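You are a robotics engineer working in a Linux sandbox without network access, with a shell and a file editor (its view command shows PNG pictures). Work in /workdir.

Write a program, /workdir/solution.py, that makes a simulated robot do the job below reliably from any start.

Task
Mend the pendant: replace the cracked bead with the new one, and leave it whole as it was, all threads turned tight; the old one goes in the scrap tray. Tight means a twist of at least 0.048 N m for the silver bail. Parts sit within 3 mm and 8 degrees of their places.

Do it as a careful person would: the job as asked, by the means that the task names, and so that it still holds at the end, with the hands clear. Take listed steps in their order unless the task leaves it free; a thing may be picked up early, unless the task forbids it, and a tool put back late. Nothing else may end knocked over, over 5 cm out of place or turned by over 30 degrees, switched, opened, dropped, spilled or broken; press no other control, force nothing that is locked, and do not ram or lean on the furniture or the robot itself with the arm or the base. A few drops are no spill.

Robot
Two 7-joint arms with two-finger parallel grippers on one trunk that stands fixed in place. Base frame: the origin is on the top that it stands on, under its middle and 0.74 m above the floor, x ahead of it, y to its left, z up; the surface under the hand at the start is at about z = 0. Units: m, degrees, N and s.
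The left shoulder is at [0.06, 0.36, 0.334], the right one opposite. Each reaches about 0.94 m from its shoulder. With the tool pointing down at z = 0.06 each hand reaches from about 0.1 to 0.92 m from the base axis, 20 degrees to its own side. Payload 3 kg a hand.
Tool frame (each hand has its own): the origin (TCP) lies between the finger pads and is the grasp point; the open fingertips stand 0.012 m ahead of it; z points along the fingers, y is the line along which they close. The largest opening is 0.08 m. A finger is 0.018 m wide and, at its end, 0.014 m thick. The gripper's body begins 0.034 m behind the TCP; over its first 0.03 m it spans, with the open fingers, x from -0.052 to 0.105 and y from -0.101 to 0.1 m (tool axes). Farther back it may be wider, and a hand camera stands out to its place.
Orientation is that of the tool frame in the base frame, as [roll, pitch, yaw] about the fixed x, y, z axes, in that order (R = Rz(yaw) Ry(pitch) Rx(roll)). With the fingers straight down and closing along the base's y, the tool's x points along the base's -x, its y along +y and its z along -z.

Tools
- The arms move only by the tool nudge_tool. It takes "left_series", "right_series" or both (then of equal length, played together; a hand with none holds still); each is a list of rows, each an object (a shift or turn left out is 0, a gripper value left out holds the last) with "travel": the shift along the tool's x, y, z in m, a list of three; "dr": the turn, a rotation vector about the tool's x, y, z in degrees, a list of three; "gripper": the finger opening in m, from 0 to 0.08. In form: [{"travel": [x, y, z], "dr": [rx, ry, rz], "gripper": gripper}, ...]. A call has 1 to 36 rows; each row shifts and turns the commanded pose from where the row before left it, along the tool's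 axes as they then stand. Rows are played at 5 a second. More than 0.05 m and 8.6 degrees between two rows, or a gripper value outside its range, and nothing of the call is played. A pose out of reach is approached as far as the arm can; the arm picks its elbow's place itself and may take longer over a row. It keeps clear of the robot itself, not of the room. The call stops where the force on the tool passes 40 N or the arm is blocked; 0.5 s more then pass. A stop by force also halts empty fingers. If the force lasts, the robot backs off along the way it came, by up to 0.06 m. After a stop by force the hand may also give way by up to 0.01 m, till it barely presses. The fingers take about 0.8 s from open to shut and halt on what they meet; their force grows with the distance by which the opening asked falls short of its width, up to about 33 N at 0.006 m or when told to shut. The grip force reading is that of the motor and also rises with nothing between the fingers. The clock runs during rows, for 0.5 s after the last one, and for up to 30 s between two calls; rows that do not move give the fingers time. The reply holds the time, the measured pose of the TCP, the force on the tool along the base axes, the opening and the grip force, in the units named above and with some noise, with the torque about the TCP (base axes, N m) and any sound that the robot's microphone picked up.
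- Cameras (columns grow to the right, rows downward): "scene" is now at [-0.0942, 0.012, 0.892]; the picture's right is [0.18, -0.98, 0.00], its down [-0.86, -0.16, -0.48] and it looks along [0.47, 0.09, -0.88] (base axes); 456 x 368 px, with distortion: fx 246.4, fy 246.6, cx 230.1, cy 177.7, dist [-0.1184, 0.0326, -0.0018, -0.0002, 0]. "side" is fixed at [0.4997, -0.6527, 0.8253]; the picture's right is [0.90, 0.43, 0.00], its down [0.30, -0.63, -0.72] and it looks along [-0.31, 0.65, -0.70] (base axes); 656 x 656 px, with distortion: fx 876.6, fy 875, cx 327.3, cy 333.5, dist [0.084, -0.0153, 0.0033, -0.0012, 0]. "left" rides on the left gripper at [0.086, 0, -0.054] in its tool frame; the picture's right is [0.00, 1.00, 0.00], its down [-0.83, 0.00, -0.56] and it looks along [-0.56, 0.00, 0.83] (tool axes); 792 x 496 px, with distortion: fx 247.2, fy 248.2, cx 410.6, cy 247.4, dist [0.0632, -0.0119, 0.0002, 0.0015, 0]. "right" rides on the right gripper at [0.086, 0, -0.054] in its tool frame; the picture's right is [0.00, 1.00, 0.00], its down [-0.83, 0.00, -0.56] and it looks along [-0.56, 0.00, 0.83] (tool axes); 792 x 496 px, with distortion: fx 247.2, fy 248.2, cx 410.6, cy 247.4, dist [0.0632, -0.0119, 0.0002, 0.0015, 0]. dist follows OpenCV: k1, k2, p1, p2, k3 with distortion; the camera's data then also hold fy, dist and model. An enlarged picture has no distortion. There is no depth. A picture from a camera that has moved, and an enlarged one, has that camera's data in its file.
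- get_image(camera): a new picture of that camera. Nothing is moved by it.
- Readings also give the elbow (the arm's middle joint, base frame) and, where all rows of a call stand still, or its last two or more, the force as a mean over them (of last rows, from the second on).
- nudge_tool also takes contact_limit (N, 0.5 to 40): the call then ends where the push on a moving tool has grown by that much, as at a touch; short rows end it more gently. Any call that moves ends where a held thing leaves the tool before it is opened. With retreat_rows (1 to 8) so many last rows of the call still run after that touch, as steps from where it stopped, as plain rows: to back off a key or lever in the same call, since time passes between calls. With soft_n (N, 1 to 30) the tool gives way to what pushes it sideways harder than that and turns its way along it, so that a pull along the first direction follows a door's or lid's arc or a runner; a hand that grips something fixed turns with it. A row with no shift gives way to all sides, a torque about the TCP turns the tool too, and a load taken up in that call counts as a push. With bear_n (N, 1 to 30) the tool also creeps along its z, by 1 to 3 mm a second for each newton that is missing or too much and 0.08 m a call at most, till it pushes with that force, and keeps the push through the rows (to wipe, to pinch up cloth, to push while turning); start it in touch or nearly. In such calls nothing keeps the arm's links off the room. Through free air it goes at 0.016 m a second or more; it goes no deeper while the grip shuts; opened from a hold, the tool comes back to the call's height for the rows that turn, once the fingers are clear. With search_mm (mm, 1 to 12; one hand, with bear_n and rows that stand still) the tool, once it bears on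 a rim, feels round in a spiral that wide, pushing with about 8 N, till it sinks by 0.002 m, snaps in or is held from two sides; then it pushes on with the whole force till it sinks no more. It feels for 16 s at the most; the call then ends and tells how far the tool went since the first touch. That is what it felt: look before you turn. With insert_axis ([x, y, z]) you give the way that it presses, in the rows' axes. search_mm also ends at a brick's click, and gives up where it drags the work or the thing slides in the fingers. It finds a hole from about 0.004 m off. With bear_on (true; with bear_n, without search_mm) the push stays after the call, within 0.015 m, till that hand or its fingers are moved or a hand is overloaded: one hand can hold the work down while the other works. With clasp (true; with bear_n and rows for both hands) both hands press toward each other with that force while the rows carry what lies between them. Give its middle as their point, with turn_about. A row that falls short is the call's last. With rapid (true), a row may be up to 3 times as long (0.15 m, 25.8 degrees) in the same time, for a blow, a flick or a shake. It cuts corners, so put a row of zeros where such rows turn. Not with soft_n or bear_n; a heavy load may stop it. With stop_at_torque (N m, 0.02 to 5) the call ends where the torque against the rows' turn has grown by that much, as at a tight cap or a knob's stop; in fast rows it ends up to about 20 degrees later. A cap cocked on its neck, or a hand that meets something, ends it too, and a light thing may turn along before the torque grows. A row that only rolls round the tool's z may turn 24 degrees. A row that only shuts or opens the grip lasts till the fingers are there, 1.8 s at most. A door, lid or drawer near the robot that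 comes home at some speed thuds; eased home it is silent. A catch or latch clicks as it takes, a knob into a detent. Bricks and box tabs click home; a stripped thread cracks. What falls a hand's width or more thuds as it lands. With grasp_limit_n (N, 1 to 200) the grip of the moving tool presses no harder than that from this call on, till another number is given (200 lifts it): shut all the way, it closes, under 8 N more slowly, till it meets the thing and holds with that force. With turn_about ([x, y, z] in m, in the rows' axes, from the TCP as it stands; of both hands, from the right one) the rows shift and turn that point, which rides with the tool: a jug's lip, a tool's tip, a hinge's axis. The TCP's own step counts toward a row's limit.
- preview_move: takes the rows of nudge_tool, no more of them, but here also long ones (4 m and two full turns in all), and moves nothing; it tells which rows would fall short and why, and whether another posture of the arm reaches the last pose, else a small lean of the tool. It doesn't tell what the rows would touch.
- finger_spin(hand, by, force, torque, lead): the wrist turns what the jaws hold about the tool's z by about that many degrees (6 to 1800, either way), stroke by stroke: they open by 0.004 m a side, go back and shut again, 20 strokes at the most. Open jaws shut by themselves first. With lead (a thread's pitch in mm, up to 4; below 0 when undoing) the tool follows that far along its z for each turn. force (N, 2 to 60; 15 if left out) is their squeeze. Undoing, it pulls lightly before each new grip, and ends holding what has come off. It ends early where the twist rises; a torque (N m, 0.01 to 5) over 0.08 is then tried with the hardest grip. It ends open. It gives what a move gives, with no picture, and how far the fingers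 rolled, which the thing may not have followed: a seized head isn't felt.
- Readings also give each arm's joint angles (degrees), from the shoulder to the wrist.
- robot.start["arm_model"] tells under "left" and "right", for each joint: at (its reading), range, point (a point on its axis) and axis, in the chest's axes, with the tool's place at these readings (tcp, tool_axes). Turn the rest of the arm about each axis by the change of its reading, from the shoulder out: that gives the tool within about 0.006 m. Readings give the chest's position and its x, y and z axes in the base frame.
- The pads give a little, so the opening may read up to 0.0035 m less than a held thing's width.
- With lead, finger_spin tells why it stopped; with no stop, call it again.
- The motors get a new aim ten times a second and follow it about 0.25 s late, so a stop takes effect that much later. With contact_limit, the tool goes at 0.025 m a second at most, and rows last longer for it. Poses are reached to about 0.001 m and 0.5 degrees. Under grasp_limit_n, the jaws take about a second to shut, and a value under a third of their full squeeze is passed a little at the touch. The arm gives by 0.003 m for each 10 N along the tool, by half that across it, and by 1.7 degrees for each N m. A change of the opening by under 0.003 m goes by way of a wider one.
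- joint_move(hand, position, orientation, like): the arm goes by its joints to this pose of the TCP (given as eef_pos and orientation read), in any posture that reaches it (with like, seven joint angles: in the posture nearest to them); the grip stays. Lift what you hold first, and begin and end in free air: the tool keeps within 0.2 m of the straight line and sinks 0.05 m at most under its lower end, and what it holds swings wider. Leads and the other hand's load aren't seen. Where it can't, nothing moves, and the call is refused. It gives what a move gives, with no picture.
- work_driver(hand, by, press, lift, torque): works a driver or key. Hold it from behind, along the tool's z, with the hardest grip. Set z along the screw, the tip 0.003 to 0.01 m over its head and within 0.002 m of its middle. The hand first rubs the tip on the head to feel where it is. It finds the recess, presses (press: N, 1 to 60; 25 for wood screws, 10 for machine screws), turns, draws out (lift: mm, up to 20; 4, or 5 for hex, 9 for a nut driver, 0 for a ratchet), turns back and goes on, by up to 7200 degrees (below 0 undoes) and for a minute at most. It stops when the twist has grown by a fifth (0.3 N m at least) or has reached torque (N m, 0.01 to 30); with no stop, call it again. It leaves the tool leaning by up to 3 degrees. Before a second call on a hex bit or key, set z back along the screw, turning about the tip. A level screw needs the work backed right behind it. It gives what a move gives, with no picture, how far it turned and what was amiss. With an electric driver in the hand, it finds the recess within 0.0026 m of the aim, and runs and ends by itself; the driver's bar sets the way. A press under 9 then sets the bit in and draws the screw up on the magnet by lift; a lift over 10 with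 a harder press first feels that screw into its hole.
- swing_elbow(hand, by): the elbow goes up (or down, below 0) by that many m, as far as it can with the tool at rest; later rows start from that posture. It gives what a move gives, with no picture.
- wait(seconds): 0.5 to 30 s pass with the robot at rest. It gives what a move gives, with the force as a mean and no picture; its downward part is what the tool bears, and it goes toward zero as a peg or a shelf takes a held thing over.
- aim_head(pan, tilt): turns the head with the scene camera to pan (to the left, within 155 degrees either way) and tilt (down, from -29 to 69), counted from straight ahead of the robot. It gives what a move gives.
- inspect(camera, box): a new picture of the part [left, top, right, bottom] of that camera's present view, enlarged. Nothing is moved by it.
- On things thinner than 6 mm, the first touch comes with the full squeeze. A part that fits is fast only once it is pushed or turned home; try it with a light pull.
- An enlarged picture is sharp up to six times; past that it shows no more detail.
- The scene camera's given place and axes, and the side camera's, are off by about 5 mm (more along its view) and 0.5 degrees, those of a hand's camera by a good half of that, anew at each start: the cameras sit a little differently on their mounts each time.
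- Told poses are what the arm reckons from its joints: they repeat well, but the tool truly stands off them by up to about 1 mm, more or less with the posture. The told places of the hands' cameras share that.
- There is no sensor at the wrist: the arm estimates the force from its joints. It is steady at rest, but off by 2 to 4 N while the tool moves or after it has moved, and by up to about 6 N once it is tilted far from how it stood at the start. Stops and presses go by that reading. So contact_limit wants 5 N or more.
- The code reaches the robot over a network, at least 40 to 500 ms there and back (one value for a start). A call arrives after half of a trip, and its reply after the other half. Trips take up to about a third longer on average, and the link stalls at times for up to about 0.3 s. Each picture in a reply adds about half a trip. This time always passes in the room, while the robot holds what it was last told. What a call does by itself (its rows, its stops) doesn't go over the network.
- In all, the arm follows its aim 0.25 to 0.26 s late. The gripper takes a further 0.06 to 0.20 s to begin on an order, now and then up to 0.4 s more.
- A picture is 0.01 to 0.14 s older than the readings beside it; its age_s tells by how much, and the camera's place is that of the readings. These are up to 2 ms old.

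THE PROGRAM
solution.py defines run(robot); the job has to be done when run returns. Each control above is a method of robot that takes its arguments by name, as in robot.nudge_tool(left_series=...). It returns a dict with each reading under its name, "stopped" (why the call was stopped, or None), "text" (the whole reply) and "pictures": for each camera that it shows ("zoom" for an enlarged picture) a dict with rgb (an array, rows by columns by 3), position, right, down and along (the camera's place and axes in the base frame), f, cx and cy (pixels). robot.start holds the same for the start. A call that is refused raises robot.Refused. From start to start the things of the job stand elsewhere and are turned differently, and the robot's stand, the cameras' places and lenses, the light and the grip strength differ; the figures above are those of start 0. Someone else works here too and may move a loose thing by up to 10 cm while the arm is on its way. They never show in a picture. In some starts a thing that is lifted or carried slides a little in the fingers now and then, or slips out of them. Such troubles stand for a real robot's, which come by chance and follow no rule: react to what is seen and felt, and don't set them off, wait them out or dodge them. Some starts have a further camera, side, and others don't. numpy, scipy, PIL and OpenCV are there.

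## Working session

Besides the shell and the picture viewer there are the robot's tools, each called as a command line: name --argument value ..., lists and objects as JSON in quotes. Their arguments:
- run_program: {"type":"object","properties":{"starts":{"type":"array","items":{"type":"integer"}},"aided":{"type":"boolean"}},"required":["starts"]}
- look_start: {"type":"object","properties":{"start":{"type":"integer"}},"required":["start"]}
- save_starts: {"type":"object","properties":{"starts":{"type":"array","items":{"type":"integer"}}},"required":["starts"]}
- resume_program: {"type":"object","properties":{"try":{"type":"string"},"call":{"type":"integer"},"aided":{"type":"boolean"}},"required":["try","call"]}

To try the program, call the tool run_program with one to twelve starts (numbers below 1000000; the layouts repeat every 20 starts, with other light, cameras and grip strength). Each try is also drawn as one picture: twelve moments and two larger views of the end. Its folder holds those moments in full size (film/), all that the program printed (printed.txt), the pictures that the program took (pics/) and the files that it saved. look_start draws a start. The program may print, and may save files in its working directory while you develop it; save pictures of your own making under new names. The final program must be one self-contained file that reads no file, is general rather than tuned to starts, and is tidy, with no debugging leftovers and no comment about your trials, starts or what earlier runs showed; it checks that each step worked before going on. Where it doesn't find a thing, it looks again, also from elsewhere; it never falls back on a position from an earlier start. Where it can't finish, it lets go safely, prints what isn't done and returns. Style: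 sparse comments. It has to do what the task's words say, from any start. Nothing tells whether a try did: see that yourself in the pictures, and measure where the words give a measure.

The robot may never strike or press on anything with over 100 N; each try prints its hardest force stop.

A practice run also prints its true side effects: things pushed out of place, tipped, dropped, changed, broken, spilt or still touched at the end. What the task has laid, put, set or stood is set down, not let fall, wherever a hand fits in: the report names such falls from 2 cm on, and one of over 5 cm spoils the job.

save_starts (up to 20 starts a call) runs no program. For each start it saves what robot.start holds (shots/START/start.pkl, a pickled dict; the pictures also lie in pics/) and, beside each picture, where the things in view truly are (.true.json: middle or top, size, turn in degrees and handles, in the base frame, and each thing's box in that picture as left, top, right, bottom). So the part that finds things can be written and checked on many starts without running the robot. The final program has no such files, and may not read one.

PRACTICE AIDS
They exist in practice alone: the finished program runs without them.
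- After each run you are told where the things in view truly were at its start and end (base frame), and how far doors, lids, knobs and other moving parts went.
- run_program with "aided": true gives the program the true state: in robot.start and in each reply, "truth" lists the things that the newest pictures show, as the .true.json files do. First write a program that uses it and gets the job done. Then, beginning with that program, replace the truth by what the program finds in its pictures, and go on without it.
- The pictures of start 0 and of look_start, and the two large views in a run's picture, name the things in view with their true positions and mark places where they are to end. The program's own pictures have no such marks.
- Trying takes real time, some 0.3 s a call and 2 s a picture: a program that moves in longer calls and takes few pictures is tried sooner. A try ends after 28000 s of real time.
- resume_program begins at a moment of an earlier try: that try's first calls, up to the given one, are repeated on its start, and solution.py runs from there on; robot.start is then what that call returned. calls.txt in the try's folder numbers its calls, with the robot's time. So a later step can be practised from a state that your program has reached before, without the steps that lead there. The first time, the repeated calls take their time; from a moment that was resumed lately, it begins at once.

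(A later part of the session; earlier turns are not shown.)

View /workdir/dev/a.png

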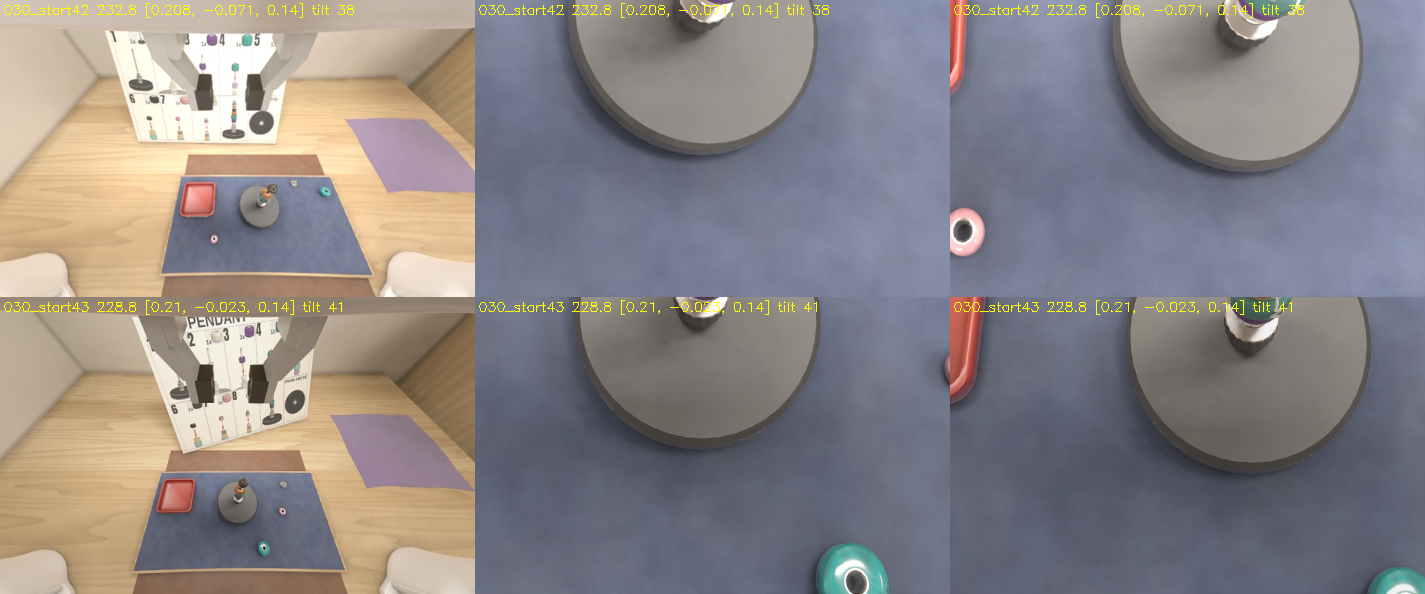

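View /workdir/runs/030_start48/film/11_7s.png

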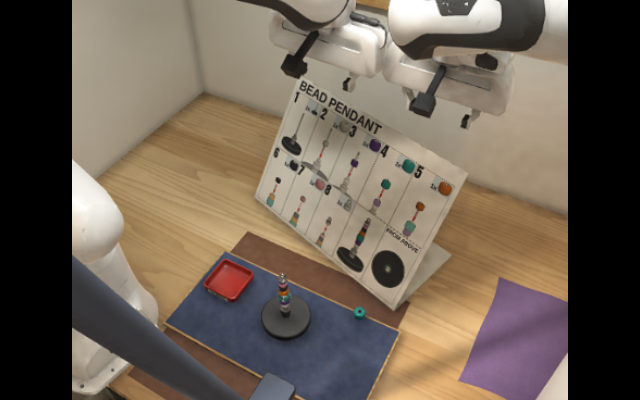

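```bash
cd /workdir/dev; ls; wc -l m_*.py; cat m_motion.py; cat m_hand.py
```

```text
a.png
b.png
bail.py
build.py
dm.py
e1.py
e2.py
ed.py
lib.py
load.py
m_debug.py
m_fit.py
m_hand.py
m_job.py
m_motion.py
m_shapes.py
m_survey.py
mont.py
odd.py
old_job_020.py
old_motion.py
ov.py
quick.py
scenes.png
sides.png
sol_020.py
sol_021.py
sv.py
t1.py
t10.py
t11.py
t12.py
t13.py
t14.py
t15.py
t16.py
t17.py
t18.py
t19.py
t2.py
t20.py
t3.py
t4.py
t5.py
t6.py
t7.py
t8.py
t9.py
vt.py
wide.pkl
x_drop.py
x_elbow.py
x_lift.py
   88 m_debug.py
  136 m_fit.py
  148 m_hand.py
  634 m_job.py
  142 m_motion.py
   28 m_shapes.py
   96 m_survey.py
 1272 total
from collections import namedtuple
from contextlib import suppress

import cv2
import numpy as np
from scipy import ndimage
from scipy.spatial.transform import Rotation

UP = np.array([0.0, 0.0, 1.0])
TIP = 0.012            # fingertips ahead of the TCP
HOME = np.array([0.56, 0.33, 0.4])
HUB = np.array([0.42, 0.05, 0.36])      # by way of here the elbow does not swing out to the side
SAFE_Z = 0.19
BOARD_Z = 0.008
VICE_Z = 0.026
VICE_RADIUS = 0.046
TRAY_FLOOR = 0.004
PIN_Z = 0.14
GRIP_N = 15
SHOULDERS = {"left": np.array([0.06, 0.36]), "right": np.array([0.06, -0.36])}

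Slab = namedtuple("Slab", "centre turn half")
Stance = namedtuple("Stance", "pos yaw tilt")


class Trouble(Exception):
    """A step did not work; it may be tried again."""


def unit(v):
    return v / np.linalg.norm(v, axis=-1, keepdims=True)


def heading(degrees):
    return np.array([np.cos(np.radians(degrees)), np.sin(np.radians(degrees)), 0.0])


def azimuth(v):
    return np.degrees(np.arctan2(v[1], v[0]))


def wrapped(degrees, period=360):
    return (degrees + period / 2) % period - period / 2


def rotation_vector(matrix):
    return Rotation.from_matrix(matrix).as_rotvec(degrees=True)


def attitude(yaw, tilt=0.0):
    """Tool axes with the fingers down; the camera looks toward yaw, and tilt raises it."""
    return Rotation.from_euler("ZY", [yaw, tilt], degrees=True).as_matrix() @ np.diag([-1.0, 1.0, -1.0])


# ---------------------------------------------------------------- clearance

def box_points(low, high, step=0.012):
    axes = [np.linspace(a, b, int(np.ceil((b - a) / step)) + 1) for a, b in zip(low, high)]
    points = np.stack(np.meshgrid(*axes), -1).reshape(-1, 3)
    return points[((points == low) | (points == high)).any(1)]


BODY = np.vstack([box_points((-0.022, -0.101, -0.08), (0.022, 0.101, -0.034)),
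                  box_points((-0.032, -0.101, -0.14), (0.032, 0.101, -0.085)),
                  box_points((-0.045, -0.045, -0.26), (0.045, 0.045, -0.1)),
                  box_points((-0.052, -0.024, -0.085), (-0.028, 0.024, -0.034)),
                  box_points((0.03, -0.008, -0.1), (0.075, 0.008, -0.05)),
                  box_points((0.07, -0.016, -0.085), (0.106, 0.016, -0.04))])
FINGER = np.vstack([box_points((-0.009, 0.0, -0.006), (0.009, 0.0145, 0.009), 0.005),
                    box_points((-0.006, 0.0, 0.009), (0.006, 0.0145, TIP), 0.005),
                    box_points((-0.0105, 0.011, -0.034), (0.0105, 0.027, -0.014), 0.008)])


def column(flat, height):
    """Distance to a thing that stands on the table, from the distances to its outline and its top."""
    return np.hypot(np.maximum(flat, 0), np.maximum(height, 0)) + np.minimum(np.maximum(flat, height), 0)


def outside(slab, points):
    d = np.abs((points[..., :2] - slab.centre) @ np.c_[heading(slab.turn), heading(slab.turn + 90)][:2]) - slab.half
    return column(d[..., 0], d[..., 1])


def apart(points, centre):
    return np.linalg.norm(points[..., :2] - centre[:2], axis=-1)


def round_thing(centre, radius, top):
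    return lambda p: column(apart(p, centre) - radius, p[:, 2] - top)


def square_thing(slab, top):
    return lambda p: column(outside(slab, p), p[:, 2] - top)


def tray_thing(slab):
    return lambda p: column(np.abs(outside(slab, p) + 0.002) - 0.002, p[:, 2] - 0.028)


def leaflet_thing(foot):
    def distance(p):
        d = p - np.r_[foot.centre, 0.0]
        back, side = d @ heading(foot.turn), np.abs(d @ heading(foot.turn + 90)) - foot.half[1]
        return column(side, np.maximum(0.504 * p[:, 2] - 0.864 * back, p[:, 2] - 0.265))
    return distance


ROBOT_THINGS = [square_thing(Slab(np.zeros(2), 0, (0.068, 0.025)), 0.11), round_thing(np.zeros(2), 0.05, 0.08),
                round_thing(np.array([-0.02, 0]), 0.02, 0.3),
                *[round_thing(s, 0.085, 0.3) for s in SHOULDERS.values()]]


def arm_room(side, flange):
    """1 where the arm is at ease, 0 or less too near a shoulder or too far out."""
    own = apart(flange, SHOULDERS[side])
    return min((own - 0.295) / 0.04, (0.78 - own) / 0.04, (apart(flange, SHOULDERS[side] * [1, -1]) - 0.19) / 0.08, 1.0)


def room_for(side, stance, opening, things):
    """1 where the hand has room to spare, 0 where it touches or cannot reach."""
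    axes = attitude(stance.yaw, stance.tilt)
    flange = stance.pos - 0.207 * axes[:, 2]
    room = arm_room(side, flange)
    if room <= 0:
        return 0.0
    body = BODY @ axes.T + stance.pos
    finger = FINGER + [0, opening / 2, 0]
    fingers = np.vstack([finger, finger * [1, -1, 1]]) @ axes.T + stance.pos
    wrist = (flange + 0.088 * np.r_[unit(SHOULDERS[side] - flange[:2]), 0.0])[None]
    body_gap = min([body[:, 2].min() - BOARD_Z] + [min(t(body).min(), t(wrist)[0] - 0.06) for t in things])
    finger_gap = min(t(fingers).min() for t in things)
    return np.clip([(body_gap - 0.002) / 0.018, (finger_gap - 0.0005) / 0.006, room], 0, 1).prod() ** 0.6


def tip_depth(tilt):
    """How far the fingers reach below the TCP."""
    return -(FINGER @ attitude(0, tilt)[2]).min()


def easy_yaw(side, pos):
    """The yaw at which the last joint is in the middle of its range."""
    return azimuth(pos[:2] - SHOULDERS[side]) + (-45 if side == "left" else 45)


# ---------------------------------------------------------------- hands

def rows_between(start, end, steps, lean=np.zeros(3)):
    """Rows for a straight move from one stance to another, in these shares; a lean to the side is taken out."""
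    def axes_at(done):
        angles = np.multiply(start[1:], 1 - done) + np.multiply(end[1:], done)
        return attitude(*angles) @ Rotation.from_rotvec(lean * (1 - done), degrees=True).as_matrix()

    return [{"travel": (axes_at(done - step).T @ (end.pos - start.pos) * step).tolist(),
             "dr": rotation_vector(axes_at(done - step).T @ axes_at(done)).tolist()}
            for step, done in zip(steps, np.cumsum(steps))]


class Hand:
    def __init__(self, robot, side):
        self.robot, self.side, self.reply = robot, side, robot.start
        self.sign = 1 if side == "left" else -1
        self.wide = robot.start["pictures"][side]
        self.lens = np.array([0.086, 0, -0.054])
        self.lens_axes = np.array([self.wide[k] for k in ("right", "down", "along")]) @ self.axes

    def read(self, name):
        return np.array(self.reply[f"{self.side}_{name}"], float)

    @property
    def pos(self):
        return self.read("eef_pos")

    @property
    def axes(self):
        return Rotation.from_euler("xyz", self.read("orientation"), degrees=True).as_matrix()

    @property
    def width(self):
        return float(self.read("width"))

    @property
    def stance(self):
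        """The present pose, its yaw unwrapped by the last joint."""
        axes = self.axes
        yaw = azimuth(axes[:, 1]) - 90
        rough = azimuth(self.pos[:2] - SHOULDERS[self.side]) + self.sign * self.read("joint angles")[6]
        tilt = np.degrees(np.arctan2(axes[2, 0], -axes[2, 2]))
        return Stance(self.pos, yaw + 360 * round((rough - yaw) / 360), tilt)

    def play(self, rows, **options):
        for i in range(0, len(rows), 36):
            self.reply = self.robot.nudge_tool(**{f"{self.side}_series": rows[i:i + 36]}, **options)
            if self.reply["stopped"]:
                return False
        return True

    def move(self, pos, yaw=None, tilt=None, opening=None, speed=0.15, **options):
        """A straight move, eased at both ends; False if it was stopped."""
        start = self.stance
        end = Stance(np.asarray(pos, float), start.yaw if yaw is None else yaw, start.tilt if tilt is None else tilt)
        lean = rotation_vector(attitude(start.yaw, start.tilt).T @ self.axes)
        turn = np.hypot(end.yaw - start.yaw, end.tilt - start.tilt) + np.linalg.norm(lean)
        count = int(np.ceil(max(np.linalg.norm(end.pos - start.pos) / (0.2 * speed), turn / 7.5, 1)))
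        steps = np.ones(count) if count < 3 else np.r_[0.5, np.ones(count - 1), 0.5]
        rows = rows_between(start, end, steps / steps.sum(), lean)
        if opening is not None:
            rows[0]["gripper"] = opening
        return self.play(rows + [{}], **options)

    def go(self, pos, yaw=None, tilt=None, **options):
        """A move that has to arrive."""
        for _ in range(2):
            if not self.move(pos, yaw, tilt, **options):
                raise Trouble(f"the {self.side} hand {self.reply['stopped']}")
            if np.linalg.norm(self.pos - pos) < 0.002 and (yaw is None or abs(self.stance.yaw - yaw) < 2):
                return
        raise Trouble(f"the {self.side} hand fell short")

    def lower(self, pos, limit):
        """Down to pos or to a touch; how far above it the hand has stopped."""
        self.move(pos, speed=0.02, contact_limit=limit)
        return self.pos[2] - pos[2]

    def rise(self, height=SAFE_Z, speed=0.15):
        if self.pos[2] < height - 0.003:
            self.go(np.r_[self.pos[:2], height], speed=speed)

    def lift_elbow(self):
        if self.read("elbow")[2] < 0.56:
            self.reply = self.robot.swing_elbow(hand=self.side, by=0.3)

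    def untwist(self):
        """Brings the arm into its plain posture."""
        bearing, joints = azimuth(self.pos[:2] - SHOULDERS[self.side]), self.read("joint angles")
        like = [-self.sign * bearing, 0, 0, joints[3], 0, joints[5], self.sign * (self.stance.yaw - bearing)]
        with suppress(self.robot.Refused):
            self.reply = self.robot.joint_move(hand=self.side, position=self.pos.tolist(), like=np.array(like).tolist(),
                                               orientation=self.read("orientation").tolist())

    def travel(self, pos, yaw, tilt=0.0, opening=None):
        """Up, across above everything on the board, and down."""
        self.rise()
        self.lift_elbow()
        twisted = abs(self.read("joint angles")[2]) > 70
        if twisted or (pos[0] > 0.5) != (self.pos[0] > 0.5):
            self.go(HUB * [1, self.sign, 1], 0.0, 0.0)
        if twisted:
            self.untwist()
        self.go(np.r_[pos[:2], max(pos[2], SAFE_Z)], yaw, tilt, opening=opening)
        self.lift_elbow()
        if pos[2] < SAFE_Z:
            self.go(pos, yaw, tilt)

    def can_reach(self, stance):
        """Whether travel would get there."""
        now = self.stance
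        way = [now, *(s._replace(pos=np.r_[s.pos[:2], max(s.pos[2], SAFE_Z)]) for s in (now, stance)), stance]
        rows = [row for a, b, n in zip(way, way[1:], (1, 6, 2)) for row in rows_between(a, b, np.ones(n) / n)]
        return "every row is in reach" in self.robot.preview_move(**{f"{self.side}_series": rows})["text"]

    def go_home(self):
        self.travel(HOME * [1, self.sign, 1], 0.0)

    def grip(self, opening, force=200):
        self.play([{"gripper": opening}, {}, {}], grasp_limit_n=force)

    def view(self, picture, blind=True):
        pos, axes = self.pos, self.axes
        pads = [block @ axes.T + pos for block in pad_blocks(self.width)]
        return View(picture, pos + axes @ self.lens, self.lens_axes @ axes.T, pads if blind else ())

    def look(self, point=None, span=0.0, blind=True):
        """The camera's whole picture, or an enlarged one that spans at least so much round point."""
        if point is None:
            return self.view(self.robot.get_image(camera=self.side)["pictures"][self.side])
        wide = self.view(self.wide)
        half = np.array([1.59, 1]) * np.clip(span * wide.scale(point) / 2, 41, 200)
        centre = np.clip(wide.project(point), half, wide.rgb.shape[1::-1] - half)
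        box = [int(v) for v in (*(centre - half), *(centre + half))]
        return self.view(self.robot.inspect(camera=self.side, box=box)["pictures"]["zoom"], blind)

    def calibrate(self):
        """Finds where the camera sits from how it sees the open fingers."""
        view = self.look(self.pos + 0.003 * self.axes[:, 2], 0.08, blind=False)
        pads = pad_edges(self.width)
        pos, _ = search([view], pads, self.pos, self.axes, grid((0.007, 0.007, 0.012), 0.0008, view.axes.T), 0.0008)
        pos, _, score = refine([view], pads, pos, self.axes, [0.01] * 3 + [0] * 3)
        if score > 0.6:
            self.lens = self.lens + self.axes.T @ (self.pos - pos)
        return score > 0.6
```

```bash
cd /workdir/dev; cat m_job.py
```

```text
# ---------------------------------------------------------------- the parts

HOVER = 0.028           # the TCP above the pin's top, with a held part clear of it
PALM = 0.032            # the TCP goes no farther below the pin's top with the hand upright
PITCH = 0.8
TORQUE = 0.07
FLAT = 36               # degrees between the flats of the bail's cap
MATCH = 0.45            # the least score of a fit that is believed
TILTS = (-22, -15, 0, 10, 20, 30, 36)


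class Part:
    """seat: its middle above the pin's top; hold: the TCP above its middle; tone: its colour against the board's."""

    def __init__(self, name, radius, height, seat, hold, tone, shapes=None):
        self.name, self.radius, self.height, self.seat, self.hold, self.tone = name, radius, height, seat, hold, tone
        self.shapes = shapes or bead_shapes(1000 * radius, 1000 * height)
        self.state = "pin"      # or tight, held, loose, tray, lost
        self.pos, self.axes = None, np.eye(3)
        self.slack = 0.0012     # how far it may seem to have slid in the fingers

    @property
    def upright(self):
        return self.axes[2, 2] > 0.9

    @property
    def facing(self):
        return azimuth(self.axes[:, 0])

    def depth(self, axes):
        """How far it reaches below its middle."""
        return max(-(self.shapes[-1] @ axes[2]).min(), self.height / 2 * axes[2, 2])

    def has_colour(self, view, pos, axes, base):
        pixels = view.project(0.8 * self.shapes[-1] @ axes.T + pos)
        tone = np.median(tones(sample(view.rgb, pixels[None])[0]), 0)
        return np.linalg.norm((tone - base - self.tone) / TONE_SPREAD) < 3


def leaning(direction, angle):
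    """The axes of a part whose top leans that way."""
    return Rotation.from_euler("ZY", [direction, angle], degrees=True).as_matrix()


def fit_level(views, shapes, pos, axes=np.eye(3), spread=0.004, rise=0.0, turn=0.0):
    """Where the shapes are near pos, at its height give or take rise: pos, axes and score."""
    step = max(0.0004, 1.5 / views[0].scale(pos))
    pos, _ = search(views, shapes, pos, axes, grid((spread, spread, rise), step), step)
    return refine(views, shapes, pos, axes, [0.01, 0.01, rise, 0, 0, turn])


def fit_ring(views, pos, rough):
    """The axes of the upright bail at pos: x along its ring, the way that is nearer to the rough direction."""
    offsets = grid([0.0003] * 3, 0.0003)
    axes = max((leaning(rough + turn, 0) for turn in range(-90, 90, 6)),
               key=lambda a: search(views, RING_SHAPES, pos, a, offsets, 0.0003)[1])
    return refine(views, RING_SHAPES, pos, axes, [0.0003] * 3 + [0, 0, 0.2])[1]


# ---------------------------------------------------------------- the bench

class Bench:
    """What stands where, as the hands' cameras have seen it."""

    def __init__(self, robot):
        self.hands = [Hand(robot, side) for side in SHOULDERS]
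        self.hand = self.worker = self.hands[0]
        self.bail = Part("bail", 0.0075, 0.012, 0.0, 0.008, (0.17, -0.34, 0.5), BAIL_SHAPES)
        self.beads = [Part("pink bead", 0.007, 0.01, -0.012, 0.009, (0.5, -0.26, 0.45)),
                      Part("black bead", 0.0078, 0.011, -0.0225, 0.0085, (0.2, -0.3, -0.4)),
                      Part("amber bead", 0.009, 0.013, -0.0345, 0.0075, (0.68, -1.0, 0.0))]
        self.cracked = Part("cracked bead", 0.011, 0.016, -0.049, 0.009, (-0.3, -0.33, 0.2))
        self.new = Part("new bead", 0.011, 0.016, -0.049, 0.009, (-0.75, -0.3, 0.1))
        self.parts = [self.bail, *self.beads, self.cracked, self.new]
        self.bail.state, self.new.state = "tight", "lost"
        self.base = self.board = self.tray = self.leaflet = self.pin = None
        self.pin_known = False

    @property
    def yaw(self):
        """The hand's yaw for work at the pendant."""
        return -15.0 * self.worker.sign

    def use(self, hand):
        if hand is not self.hand:
            self.hand.go_home()
            self.hand = hand

    def overviews(self):
        """Pictures of the whole table from one place after another."""
        hand = self.hand
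        for x, y, yaw in ((0.21, 0.0, 0), (0.27, -0.16, 0), (0.36, 0.08, 0), (0.3, -0.05, -70)):
            hand.travel(np.array([x, y * hand.sign, 0.32]), yaw * hand.sign)
            yield hand.look()

    def survey(self):
        """Maps the table and returns the last picture of it."""
        board = tray = vice = None
        for view in self.overviews():
            if board is None:
                self.base = board_tone(view)
            board, tray = board or find_board(view, self.base), tray or find_tray(view, self.base)
            vice = find_vice(view, self.base) if vice is None else vice
            self.leaflet = find_leaflet(view, self.base) or self.leaflet
            if board and tray and vice is not None:
                self.board, self.tray = board, tray
                if self.pin is None or apart(vice, self.pin) > 0.005:
                    self.pin, self.pin_known = np.r_[vice[:2], PIN_Z], False
                return view
        raise Trouble("the board, the tray and the vice were not all found")

    def things(self, part, floor):
        """What the hand has to keep clear of while it works on a part that stands at that height."""
        stack = max([p.seat + 0.017 for p in self.parts if p.state in ("pin", "tight")], default=-0.055)
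        things = [*ROBOT_THINGS, tray_thing(self.tray), round_thing(self.pin, 0.006, self.pin[2]),
                  round_thing(self.pin, 0.012, self.pin[2] + stack)]
        things += [round_thing(p.pos, p.radius + 0.002, p.pos[2] + 0.017)
                   for p in self.parts if p is not part and p.state in ("loose", "tray")]
        if self.leaflet:
            things.append(leaflet_thing(self.leaflet))
        if floor < VICE_Z - 0.002:
            things.append(round_thing(self.pin, VICE_RADIUS, VICE_Z))
        if floor < 0.002:
            things.append(square_thing(self.board, BOARD_Z))
        return things

    def floors(self, point):
        """The heights at which a part may stand there."""
        vice, board = apart(point, self.pin) - VICE_RADIUS, outside(self.board, point)
        if outside(self.tray, point) < 0:
            return [TRAY_FLOOR + rise for rise in (0, BOARD_Z / 2, BOARD_Z)]
        return [VICE_Z] * int(vice < 0.004) + [BOARD_Z] * int(vice > 0 and board < 0.006) + [0.0] * int(board > 0.002)

    def measure(self, part, near, spread=0.005):
        """Looks closely at that place; if the part is there, notes how it stands."""
        view = self.hand.look(near, 0.04)
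        ray = near - view.origin
        fits = []
        for stands in ([np.eye(3)], [leaning(a, 90) for a in range(0, 360, 20)]):
            for axes in stands:
                for floor in {f for reach in (0.9, 1, 1.1) for f in self.floors(view.origin + reach * ray)}:
                    pos = near + ray * (floor + part.depth(axes) - near[2]) / ray[2]
                    if floor in self.floors(pos):
                        fits.append(fit_level([view], part.shapes, pos, axes, spread, turn=0.2 * (len(stands) > 1)))
            if any(score > 0.65 for _, _, score in fits):
                break
        # A lying part is tried in many directions, so it has to fit better.
        pos, axes, score = max(fits, key=lambda fit: fit[2] + 0.05 * fit[1][2, 2], default=(near, np.eye(3), 0))
        if score + 0.05 * axes[2, 2] < 0.58 or not part.has_colour(view, pos, axes, self.base):
            return False
        if part is self.bail and axes[2, 2] > 0.9:
            axes = fit_ring([view], pos, part.facing)
        part.pos, part.axes, part.state = pos, axes, "loose"
        return True

    def scrapped(self, view):
        """Whether the picture shows the cracked bead between the tray's walls."""
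        tone, shown = from_above(view, 0.02)
        teal = shown & (outside(self.tray, AREA) < -0.006) & (tone - self.base < [0.08, -0.12, 2]).all(-1)
        there = teal.sum() * CELL ** 2 > 1e-4
        if there:
            self.cracked.pos, self.cracked.state = np.r_[AREA[teal].mean(0), 0.02], "tray"
        return there

    def seek(self, part, view):
        """Tries the likeliest spots in a picture of the table."""
        if part is self.cracked and self.scrapped(view):
            return True
        like = blobs(view, self.base, part)
        if part is self.new:
            like[outside(self.tray, AREA) < 0.005] = 0
        height = BOARD_Z + part.radius
        known = [p.pos for p in self.parts if p is not part and p.state in ("loose", "tray")]
        for point in known + [np.r_[self.pin[:2], z] for z in np.arange(VICE_Z, 0.16, 0.005)]:
            scale = (view.origin[2] - height) / (view.origin[2] - point[2])
            like[apart(AREA, view.origin + (point - view.origin) * scale) < 0.012 * scale] = 0
        if self.leaflet:
            back, side = ((AREA - self.leaflet.centre) @ heading(self.leaflet.turn + a)[:2] for a in (0, 90))
            like[(back > 0) & (np.abs(side) < self.leaflet.half[1] + back)] = 0
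        like[like < 0.25] = 0
        if part.pos is not None:
            like /= 1 + (apart(AREA, part.pos) / 0.12) ** 2
        for _ in range(6):
            spot = AREA[np.unravel_index(like.argmax(), like.shape)]
            if not like.any():
                break
            if self.measure(part, np.r_[spot, height], 0.007):
                return True
            like[apart(AREA, spot) < 0.012] = 0
        return False

    def find(self, part):
        if not self.seek(part, self.survey()) and not any(self.seek(part, view) for view in self.overviews()):
            raise Trouble(f"the {part.name} was not found")

    def sight(self, shapes, above, rise, yaw):
        """The pendant's top from two sides: its place, the score and the pictures."""
        self.use(self.worker)
        hand, over = self.hand, self.pin + above * UP
        hand.travel(over, yaw + np.copysign(60, easy_yaw(hand.side, over) - yaw))
        views = [hand.look(self.pin + 0.01 * UP, 0.045)]
        hand.go(over, yaw)
        views.append(hand.look(self.pin + 0.01 * UP, 0.045))
        pos, _, score = fit_level(views, shapes, self.pin + (rise - 0.002) * UP, spread=0.005, rise=rise)
        return pos, score, views

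    def sight_bail(self):
        """The height of the bail on the pin, or None."""
        pos, score, views = self.sight(BAIL_SHAPES, 0.04, 0.004, self.yaw)
        if score > MATCH and self.bail.has_colour(views[1], pos, np.eye(3), self.base):
            self.pin[:2], self.bail.axes = pos[:2], fit_ring(views, pos, self.bail.facing)
            return pos[2]

    def over_pin(self, yaw):
        """Brings the hand over the bare pin, and returns the picture in which it has found the pin's top."""
        self.use(self.worker)
        if self.pin_known:
            self.hand.travel(self.pin + HOVER * UP, yaw)
            view = self.hand.look(self.pin + 0.01 * UP, 0.045)
            pos, _, score = fit_level([view], PIN_SHAPES, self.pin)
            if score > MATCH and apart(pos, self.pin) < 0.0012:
                self.pin = pos
                return view
        pos, score, views = self.sight(PIN_SHAPES, HOVER, 0.002, yaw)
        if score < MATCH:
            self.survey()
            pos, score, views = self.sight(PIN_SHAPES, HOVER, 0.002, yaw)
        if score < 0.75 * MATCH:
            raise Trouble("the pin was not found")
        self.pin, self.pin_known = pos, True
        return views[1]

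    def on_seat(self, part):
        """Whether the bead is in its place on the pin; the hand is over the pin."""
        seat = self.pin + part.seat * UP
        view = self.hand.look(seat, 0.04)
        pos, axes, score = fit_level([view], part.shapes, seat, spread=0.0016)
        return score > MATCH and part.has_colour(view, pos, axes, self.base)

    def locate(self, part):
        if part.pos is not None and apart(part.pos, self.pin) > 0.02:
            there = False
        elif part is self.bail:
            there = self.sight_bail() is not None
        else:
            there = self.bail.state != "tight" and self.over_pin(self.yaw) and self.on_seat(part)
        if there:
            part.state = "pin"
        else:
            self.find(part)


# ---------------------------------------------------------------- the job

class Job(Bench):
    def __init__(self, robot):
        super().__init__(robot)
        self.grasp = self.grasp_axes = None     # the held part, in the tool frame
        self.seated = self.facing = None        # the bail's height and its ring's direction as first found
        self.screwed = True                     # whether the bail is in its thread
        self.chosen, self.failed = None, []     # the present step's stance, and those of steps that went wrong

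    def choose(self, hand, stances, opening, things):
        """The stance with most room that the arm can reach; each comes with a cost."""
        def doubt(s):
            return sum(apart(s.pos, failed.pos) < 0.01 and abs(wrapped(s.yaw - failed.yaw, 180)) < 25
                       and abs(s.tilt - failed.tilt) < 12 for failed in self.failed)

        rated = [(room_for(hand.side, s, opening, things), cost + doubt(s) / 2, s) for s, cost in stances]
        rated = sorted((r for r in rated if r[0] > 0), key=lambda r: r[1] - r[0])
        if rated:
            self.use(hand)
        trials = [rated[i ** 2][2] for i in range(25) if i ** 2 < len(rated)]
        self.chosen = next(filter(hand.can_reach, trials), None)
        return self.chosen

    def yaws(self, hand, point):
        """Yaws within the wrist's range, each with its cost."""
        easy = easy_yaw(hand.side, point)
        return [(yaw, 0.002 * abs(yaw + 15 * hand.sign) + 0.001 * abs(yaw - easy))
                for yaw in easy + np.arange(-135, 136, 7.5)]

    def holds(self, part):
        return -0.004 < self.hand.width - 2 * part.radius < 0.0015

    def note_grasp(self, part, pos, axes):
        part.pos = pos
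        if not self.holds(part):
            part.state = "lost"
            raise Trouble(f"the {part.name} is not in the fingers")
        self.grasp = self.hand.axes.T @ (pos - self.hand.pos) * [1, 0, 1]
        self.grasp_axes = self.hand.axes.T @ axes
        part.state = "held"

    def close_on(self, part, stance, pos, axes):
        if self.hand.lower(stance.pos, 10) > 0.002:
            raise Trouble(f"the fingers met something on their way to the {part.name}")
        self.hand.grip(0, GRIP_N)
        self.note_grasp(part, pos, axes)

    def at_bail(self):
        """Brings the open fingers round the bail, and returns its height."""
        height = self.sight_bail()
        if height is None:
            self.survey()
            height = self.sight_bail()
        if height is None:
            self.bail.state, self.bail.pos = "lost", self.pin
            raise Trouble("the bail is not on the pin")
        self.hand.go(np.r_[self.pin[:2], height + 0.024], opening=0.028)
        if self.hand.lower(np.r_[self.pin[:2], height + self.bail.hold], 10) > 0.002:
            raise Trouble("the fingers met something on their way to the bail")
        return height

    def spin_bail(self, by):
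        """Turns the bail, clockwise for by above 0: how far the fingers rolled, and whether the twist rose."""
        hand = self.hand
        options = {"force": 22, "lead": PITCH, "torque": TORQUE} if by > 0 else {"force": GRIP_N, "lead": -PITCH}
        hand.reply = hand.robot.finger_spin(hand=hand.side, by=by, **options)
        rolled = hand.reply.get("fingers rolled", 0)
        self.bail.axes = leaning(self.bail.facing - rolled, 0)
        return rolled, "rose" in hand.reply["text"]

    def unscrew(self):
        height = self.at_bail()
        hand, bail = self.hand, self.bail
        if self.seated is None:
            self.seated, self.pin[2], self.facing = height, height, bail.facing
        bail.state = "pin"
        if self.screwed:
            self.spin_bail(-1800)
        else:
            hand.grip(0, GRIP_N)
        if self.holds(bail):
            self.screwed = False
            self.note_grasp(bail, hand.pos - (bail.hold + 0.001) * UP, bail.axes)
            hand.rise(self.pin[2] + HOVER, 0.05)

    def tighten(self):
        """Screws the bail down; it is tight once a further try no longer turns it."""
        self.at_bail()
        hand, before = self.hand, self.bail.facing
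        rolled, rose = self.spin_bail(770)
        if not rose:
            return
        if rolled > 8:
            # The twist can rise just short of the seat, so a slow turn follows till the pads slip.
            hand.go(hand.pos, self.yaw)
            hand.grip(0, GRIP_N)
            hand.play([{"dr": [0, 0, 2]}] * 8 + [{}])
            hand.grip(0.024)
        height = self.sight_bail()
        if height is not None and abs(height - self.seated) < 0.0013 and abs(wrapped(self.bail.facing - before)) < 4:
            self.bail.state = "tight"

    def take_off(self, part):
        self.over_pin(self.yaw)
        hand, middle = self.hand, self.pin + part.seat * UP
        stance = Stance(middle + part.hold * UP, self.yaw, 0.0)
        if stance.pos[2] < self.pin[2] - PALM:
            stance = Stance(middle - attitude(self.yaw, 40) @ [-0.002, 0, 0.007], self.yaw, 40.0)
        hand.go(np.r_[stance.pos[:2], hand.pos[2]], stance.yaw, stance.tilt, opening=2 * part.radius + 0.013)
        self.close_on(part, stance, middle, np.eye(3))
        hand.rise(self.pin[2] + HOVER, 0.05)

    def grasps(self, hand, part):
        """Stances for taking a loose part; one that lies is taken so that tilting the hand stands it up."""
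        floor = part.pos[2] - part.depth(part.axes)

        def stance(yaw, tilt, shift=0.0):
            height = max(part.pos[2] + part.hold, floor + 0.002 + tip_depth(tilt))
            return Stance(np.r_[part.pos[:2], height] + shift * heading(yaw), yaw, tilt)

        if part.upright:
            yaws = self.yaws(hand, part.pos)
            if part is self.bail:
                # Square on two flats it does not turn in the jaws; best such that the hand need not turn far at the pin.
                square = {part.facing + FLAT * round((yaw - part.facing) / FLAT): cost for yaw, cost in yaws}
                yaws = [(yaw, cost + abs(wrapped(yaw + self.facing - part.facing - self.yaw)) / 150)
                        for yaw, cost in square.items()]
            return [(stance(yaw, tilt, shift), cost + 50 * abs(shift) + (0.5 + abs(tilt) / 100) * (tilt != 0))
                    for yaw, cost in yaws for tilt in TILTS for shift in (0, -0.004, 0.004)]
        found = []
        for half in range(-3, 4):
            yaw = azimuth(part.axes[:, 2]) + 180 * half
            for tilt in TILTS if abs(yaw - easy_yaw(hand.side, part.pos)) < 150 else ():
                swings = tilt - TILTS[0], TILTS[-1] - tilt
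                found.append((stance(yaw, tilt), -(swings[half % 2] if part is self.bail else max(swings)) / 30))
        return found

    def plan_pick(self, part, wanted):
        things = self.things(part, part.pos[2] - part.depth(part.axes))
        for spare in (0.013, 0.007):
            for hand in sorted(self.hands, key=lambda h: h is not wanted):
                stance = self.choose(hand, self.grasps(hand, part), 2 * part.radius + spare, things)
                if stance:
                    return stance, 2 * part.radius + spare
        raise Trouble(f"there is no room to take the {part.name}")

    def pick(self, part, wanted):
        stance, opening = self.plan_pick(part, wanted)
        hand, pos, axes = self.hand, part.pos, part.axes
        hand.travel(stance.pos + 0.03 * UP, stance.yaw, stance.tilt, opening)
        if not self.measure(part, pos):
            self.find(part)
        elif np.linalg.norm(part.pos - pos) < 0.004 and np.abs(np.diag(axes.T @ part.axes)).min() > 0.985:
            stance = stance._replace(pos=stance.pos + part.pos - pos)
            hand.go(stance.pos + 0.02 * UP)
            self.close_on(part, stance, part.pos, axes if part.upright else part.axes)
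            hand.rise(stance.pos[2] + 0.02, 0.05)

    def placing(self, part, point, yaw, tilt):
        """The stance in which the held part stands at point."""
        axes = attitude(yaw, tilt)
        offset = axes @ self.grasp
        height = max(part.depth(axes @ self.grasp_axes) - offset[2] - 0.0005, tip_depth(tilt) + 0.001)
        return Stance(np.r_[point[:2] - offset[:2], point[2] + height], yaw, tilt)

    def set_down(self, part, stance, opening):
        hand = self.hand
        hand.go(stance.pos + 0.02 * UP)
        hand.lower(stance.pos, 7)
        part.pos, part.axes = hand.pos + hand.axes @ self.grasp, hand.axes @ self.grasp_axes
        hand.grip(opening)
        part.state = "lost"
        hand.rise(hand.pos[2] + 0.03, 0.08)

    def park(self, part, wanted):
        """Stands the held part on a free spot of the board, within reach of the hand that is wanted next."""
        hand, things = self.hand, self.things(part, BOARD_Z)
        ups = np.array([(attitude(0, tilt) @ self.grasp_axes)[2, 2] for tilt in TILTS])
        tilt = TILTS[(ups if part is self.bail else np.abs(ups)).argmax()]
        spots = AREA[::10, ::10].reshape(-1, 2)
        spots = np.c_[spots, np.full(len(spots), BOARD_Z)][outside(self.board, spots) < -0.02]
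        gaps = np.min([thing(spots) for thing in things + [square_thing(self.tray, 0.028)]], 0)
        worth = (np.minimum(gaps / 0.045, 1) + 4 * np.minimum(apart(spots, np.zeros(2)), 0.19)
                 - 3 * np.abs(apart(spots, self.pin) - 0.12)
                 + [min(arm_room(h.side, spot) for h in (hand, wanted)) for spot in spots])
        best = np.argsort(-worth)[:16:2]
        stances = [(self.placing(part, spots[i], yaw, tilt), cost - worth[i])
                   for i in best if gaps[i] > 0.02 for yaw, cost in self.yaws(hand, spots[i])]
        opening = 2 * part.radius + 0.013
        stance = self.choose(hand, stances, opening, things)
        if not stance:
            raise Trouble(f"there is no room to put the {part.name} down")
        hand.travel(stance.pos + 0.03 * UP, stance.yaw, stance.tilt)
        self.set_down(part, stance, opening)
        self.measure(part, part.pos, 0.008)

    def scrap(self, part):
        hand, tray = self.hand, self.tray
        middle = np.r_[tray.centre, TRAY_FLOOR]
        stances = [(self.placing(part, middle + BOARD_Z * UP, yaw, tilt), cost + abs(tilt - 20) / 100)
                   for yaw, cost in self.yaws(hand, middle) for tilt in (0, 15, 25)]
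        opening = 2 * part.radius + 0.005
        stance = self.choose(hand, stances, opening, self.things(part, BOARD_Z))
        if not stance:
            self.scrapper = self.hands[hand is self.hands[0]]
            return self.park(part, self.scrapper)
        hand.travel(stance.pos + 0.11 * UP, stance.yaw, stance.tilt)
        seen = find_tray(hand.look(), self.base)
        if not seen:
            self.survey()
            return
        self.tray = seen
        if apart(seen.centre, tray.centre) < 0.008:
            hand.go(stance.pos + np.r_[seen.centre - tray.centre, 0.03])
            self.set_down(part, self.placing(part, np.r_[seen.centre, TRAY_FLOOR], stance.yaw, stance.tilt), opening)
            hand.rise(stance.pos[2] + 0.11)
            self.scrapped(hand.look())

    def sits_well(self, part, view):
        """Whether the held part has not slid in the fingers; each doubt widens the tolerance."""
        expected = self.hand.pos + self.hand.axes @ self.grasp
        pos, _, score = fit_level([view], part.shapes, expected)
        if score > MATCH and np.linalg.norm(pos - expected) < part.slack:
            self.grasp = self.hand.axes.T @ ((pos + expected) / 2 - self.hand.pos)
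            return True
        part.slack += 0.0004
        return False

    def bail_yaw(self):
        """The hand's yaw at which the held bail faces as at first: whole turns of its thread bring it back to that."""
        easy = easy_yaw(self.hand.side, self.pin)
        turn = wrapped(self.facing - azimuth(attitude(easy) @ self.grasp_axes[:, 0]))
        return easy + (turn if abs(turn) < 130 else wrapped(turn, 180))

    def slip_on(self, part, shift):
        """Lowers the held part over the pin; True if the pin has entered it."""
        hand = self.hand
        level = self.pin - hand.axes @ self.grasp + shift
        touch = level[2] + part.height / 2
        end = np.r_[level[:2], max(level[2] + part.seat + 0.0015 * (part is self.bail), self.pin[2] - PALM)]
        hand.go(np.r_[level[:2], touch + 0.003], speed=0.05)
        for attempt in range(5):
            deep = hand.pos[2] < touch - 0.004
            if (attempt > 1 and not deep) or hand.lower(end, 15 if deep else 7) < 0.0015:
                break
        self.check_hold(part)
        entered = hand.pos[2] < touch - (0.0015 if part is self.bail else 0.003)
        if entered and part is self.bail:
            hand.move(end, speed=0.02)
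        return entered

    def thread(self, part):
        hand = self.hand
        if hand is not self.worker or (attitude(0) @ self.grasp_axes)[2, 2] < 0.998:
            return self.park(part, self.worker)
        yaw = self.bail_yaw() if part is self.bail else self.yaw
        for shift in (0, 0.0012, -0.0012, 0.0024, -0.0024):
            view = self.over_pin(yaw)
            self.check_hold(part)
            if not self.sits_well(part, view):
                return self.park(part, self.worker)
            if self.slip_on(part, shift * heading(yaw)):
                break
            hand.rise(self.pin[2] + HOVER, 0.05)
        else:
            return self.park(part, self.worker)
        if part is self.bail:
            part.state, part.axes, self.screwed = "pin", hand.axes @ self.grasp_axes, True
            self.spin_bail(720)
            return
        hand.grip(2 * part.radius + 0.013)
        part.state, part.pos = "lost", self.pin
        hand.rise(self.pin[2] + HOVER, 0.06)
        if self.on_seat(part):
            part.state = "pin"

    def check_hold(self, part):
        if part.state == "held" and not self.holds(part):
            raise Trouble(f"the {part.name} has left the fingers")

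    def step(self, part, goal):
        self.chosen = None
        self.check_hold(part)
        if part.state == "lost":
            self.locate(part)
        elif part.state in ("pin", "tight"):
            if part is not self.bail:
                self.take_off(part)
            elif goal == "tight" and self.screwed:
                self.tighten()
            else:
                self.unscrew()
        elif part.state != "held":
            self.pick(part, self.scrapper if goal == "tray" else self.worker)
        elif goal == "loose":
            self.park(part, self.worker)
        elif goal == "tray":
            self.scrap(part)
        else:
            self.thread(part)

    def recover(self, part):
        hand = self.hand
        hand.reply = hand.robot.wait(seconds=1.5)
        if part.state == "held" and not self.holds(part):
            part.state, part.pos = "lost", hand.pos
        elif self.chosen:
            self.failed.append(self.chosen)
        if part.state == "loose":
            part.state = "lost"
        if part.state != "held":
            hand.grip(max(hand.width, 2 * part.radius + 0.007))
        hand.rise(speed=0.08)

    def bring(self, part, goal):
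        """Takes one step after another till the part is where it should be."""
        troubles, unsettled = 0, False
        for _ in range(30):
            try:
                if unsettled:
                    self.recover(part)
                    unsettled = False
                if part.state == goal:
                    return
                self.step(part, goal)
            except Trouble as trouble:
                print(f"{part.name}: {trouble}")
                troubles, unsettled = troubles + 1, True
                if troubles > 6:
                    break
        raise Trouble(f"the {part.name} could not be brought to its place")

    def prepare(self):
        for hand in self.hands:
            known = hand.calibrate()
            hand.go_home()
            if not known and not hand.calibrate():
                print(f"the {hand.side} camera is taken to sit as built")
        self.find(self.new)
        needs = ((self.pin, 1), (self.tray.centre + [0.05, 0], 0.2), (self.new.pos, 0.1))
        self.worker = self.scrapper = max(self.hands, key=lambda hand: sum(
            weight * max(arm_room(hand.side, point), -1) for point, weight in needs))

    def mend(self):
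        self.prepare()
        for part in (self.bail, *self.beads):
            self.bring(part, "loose")
        self.bring(self.cracked, "tray")
        for part in (self.new, *self.beads[::-1]):
            self.bring(part, "pin")
        self.bring(self.bail, "tight")
        for _ in range(2):
            if abs(wrapped(self.bail.facing - self.facing, 180)) > 6:
                self.bring(self.bail, "loose")
                self.bring(self.bail, "tight")
        if not self.scrapped(self.survey()):
            self.cracked.state = "lost"
            self.bring(self.cracked, "tray")

    def leave(self):
        """Lets go of whatever is held and takes the hand away."""
        try:
            for part in self.parts:
                if part.state == "held" and self.holds(part):
                    self.park(part, self.hand)
            self.hand.grip(max(self.hand.width, 0.03))
            self.hand.go_home()
        except Trouble as trouble:
            print(trouble)


def run(robot):
    job = Job(robot)
    try:
        job.mend()
        print("The pendant is mended.")
    except (Trouble, robot.Refused) as trouble:
        print(f"Not done: {trouble}.", *(f"The {part.name} is {part.state}." for part in job.parts))
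    job.leave()
```

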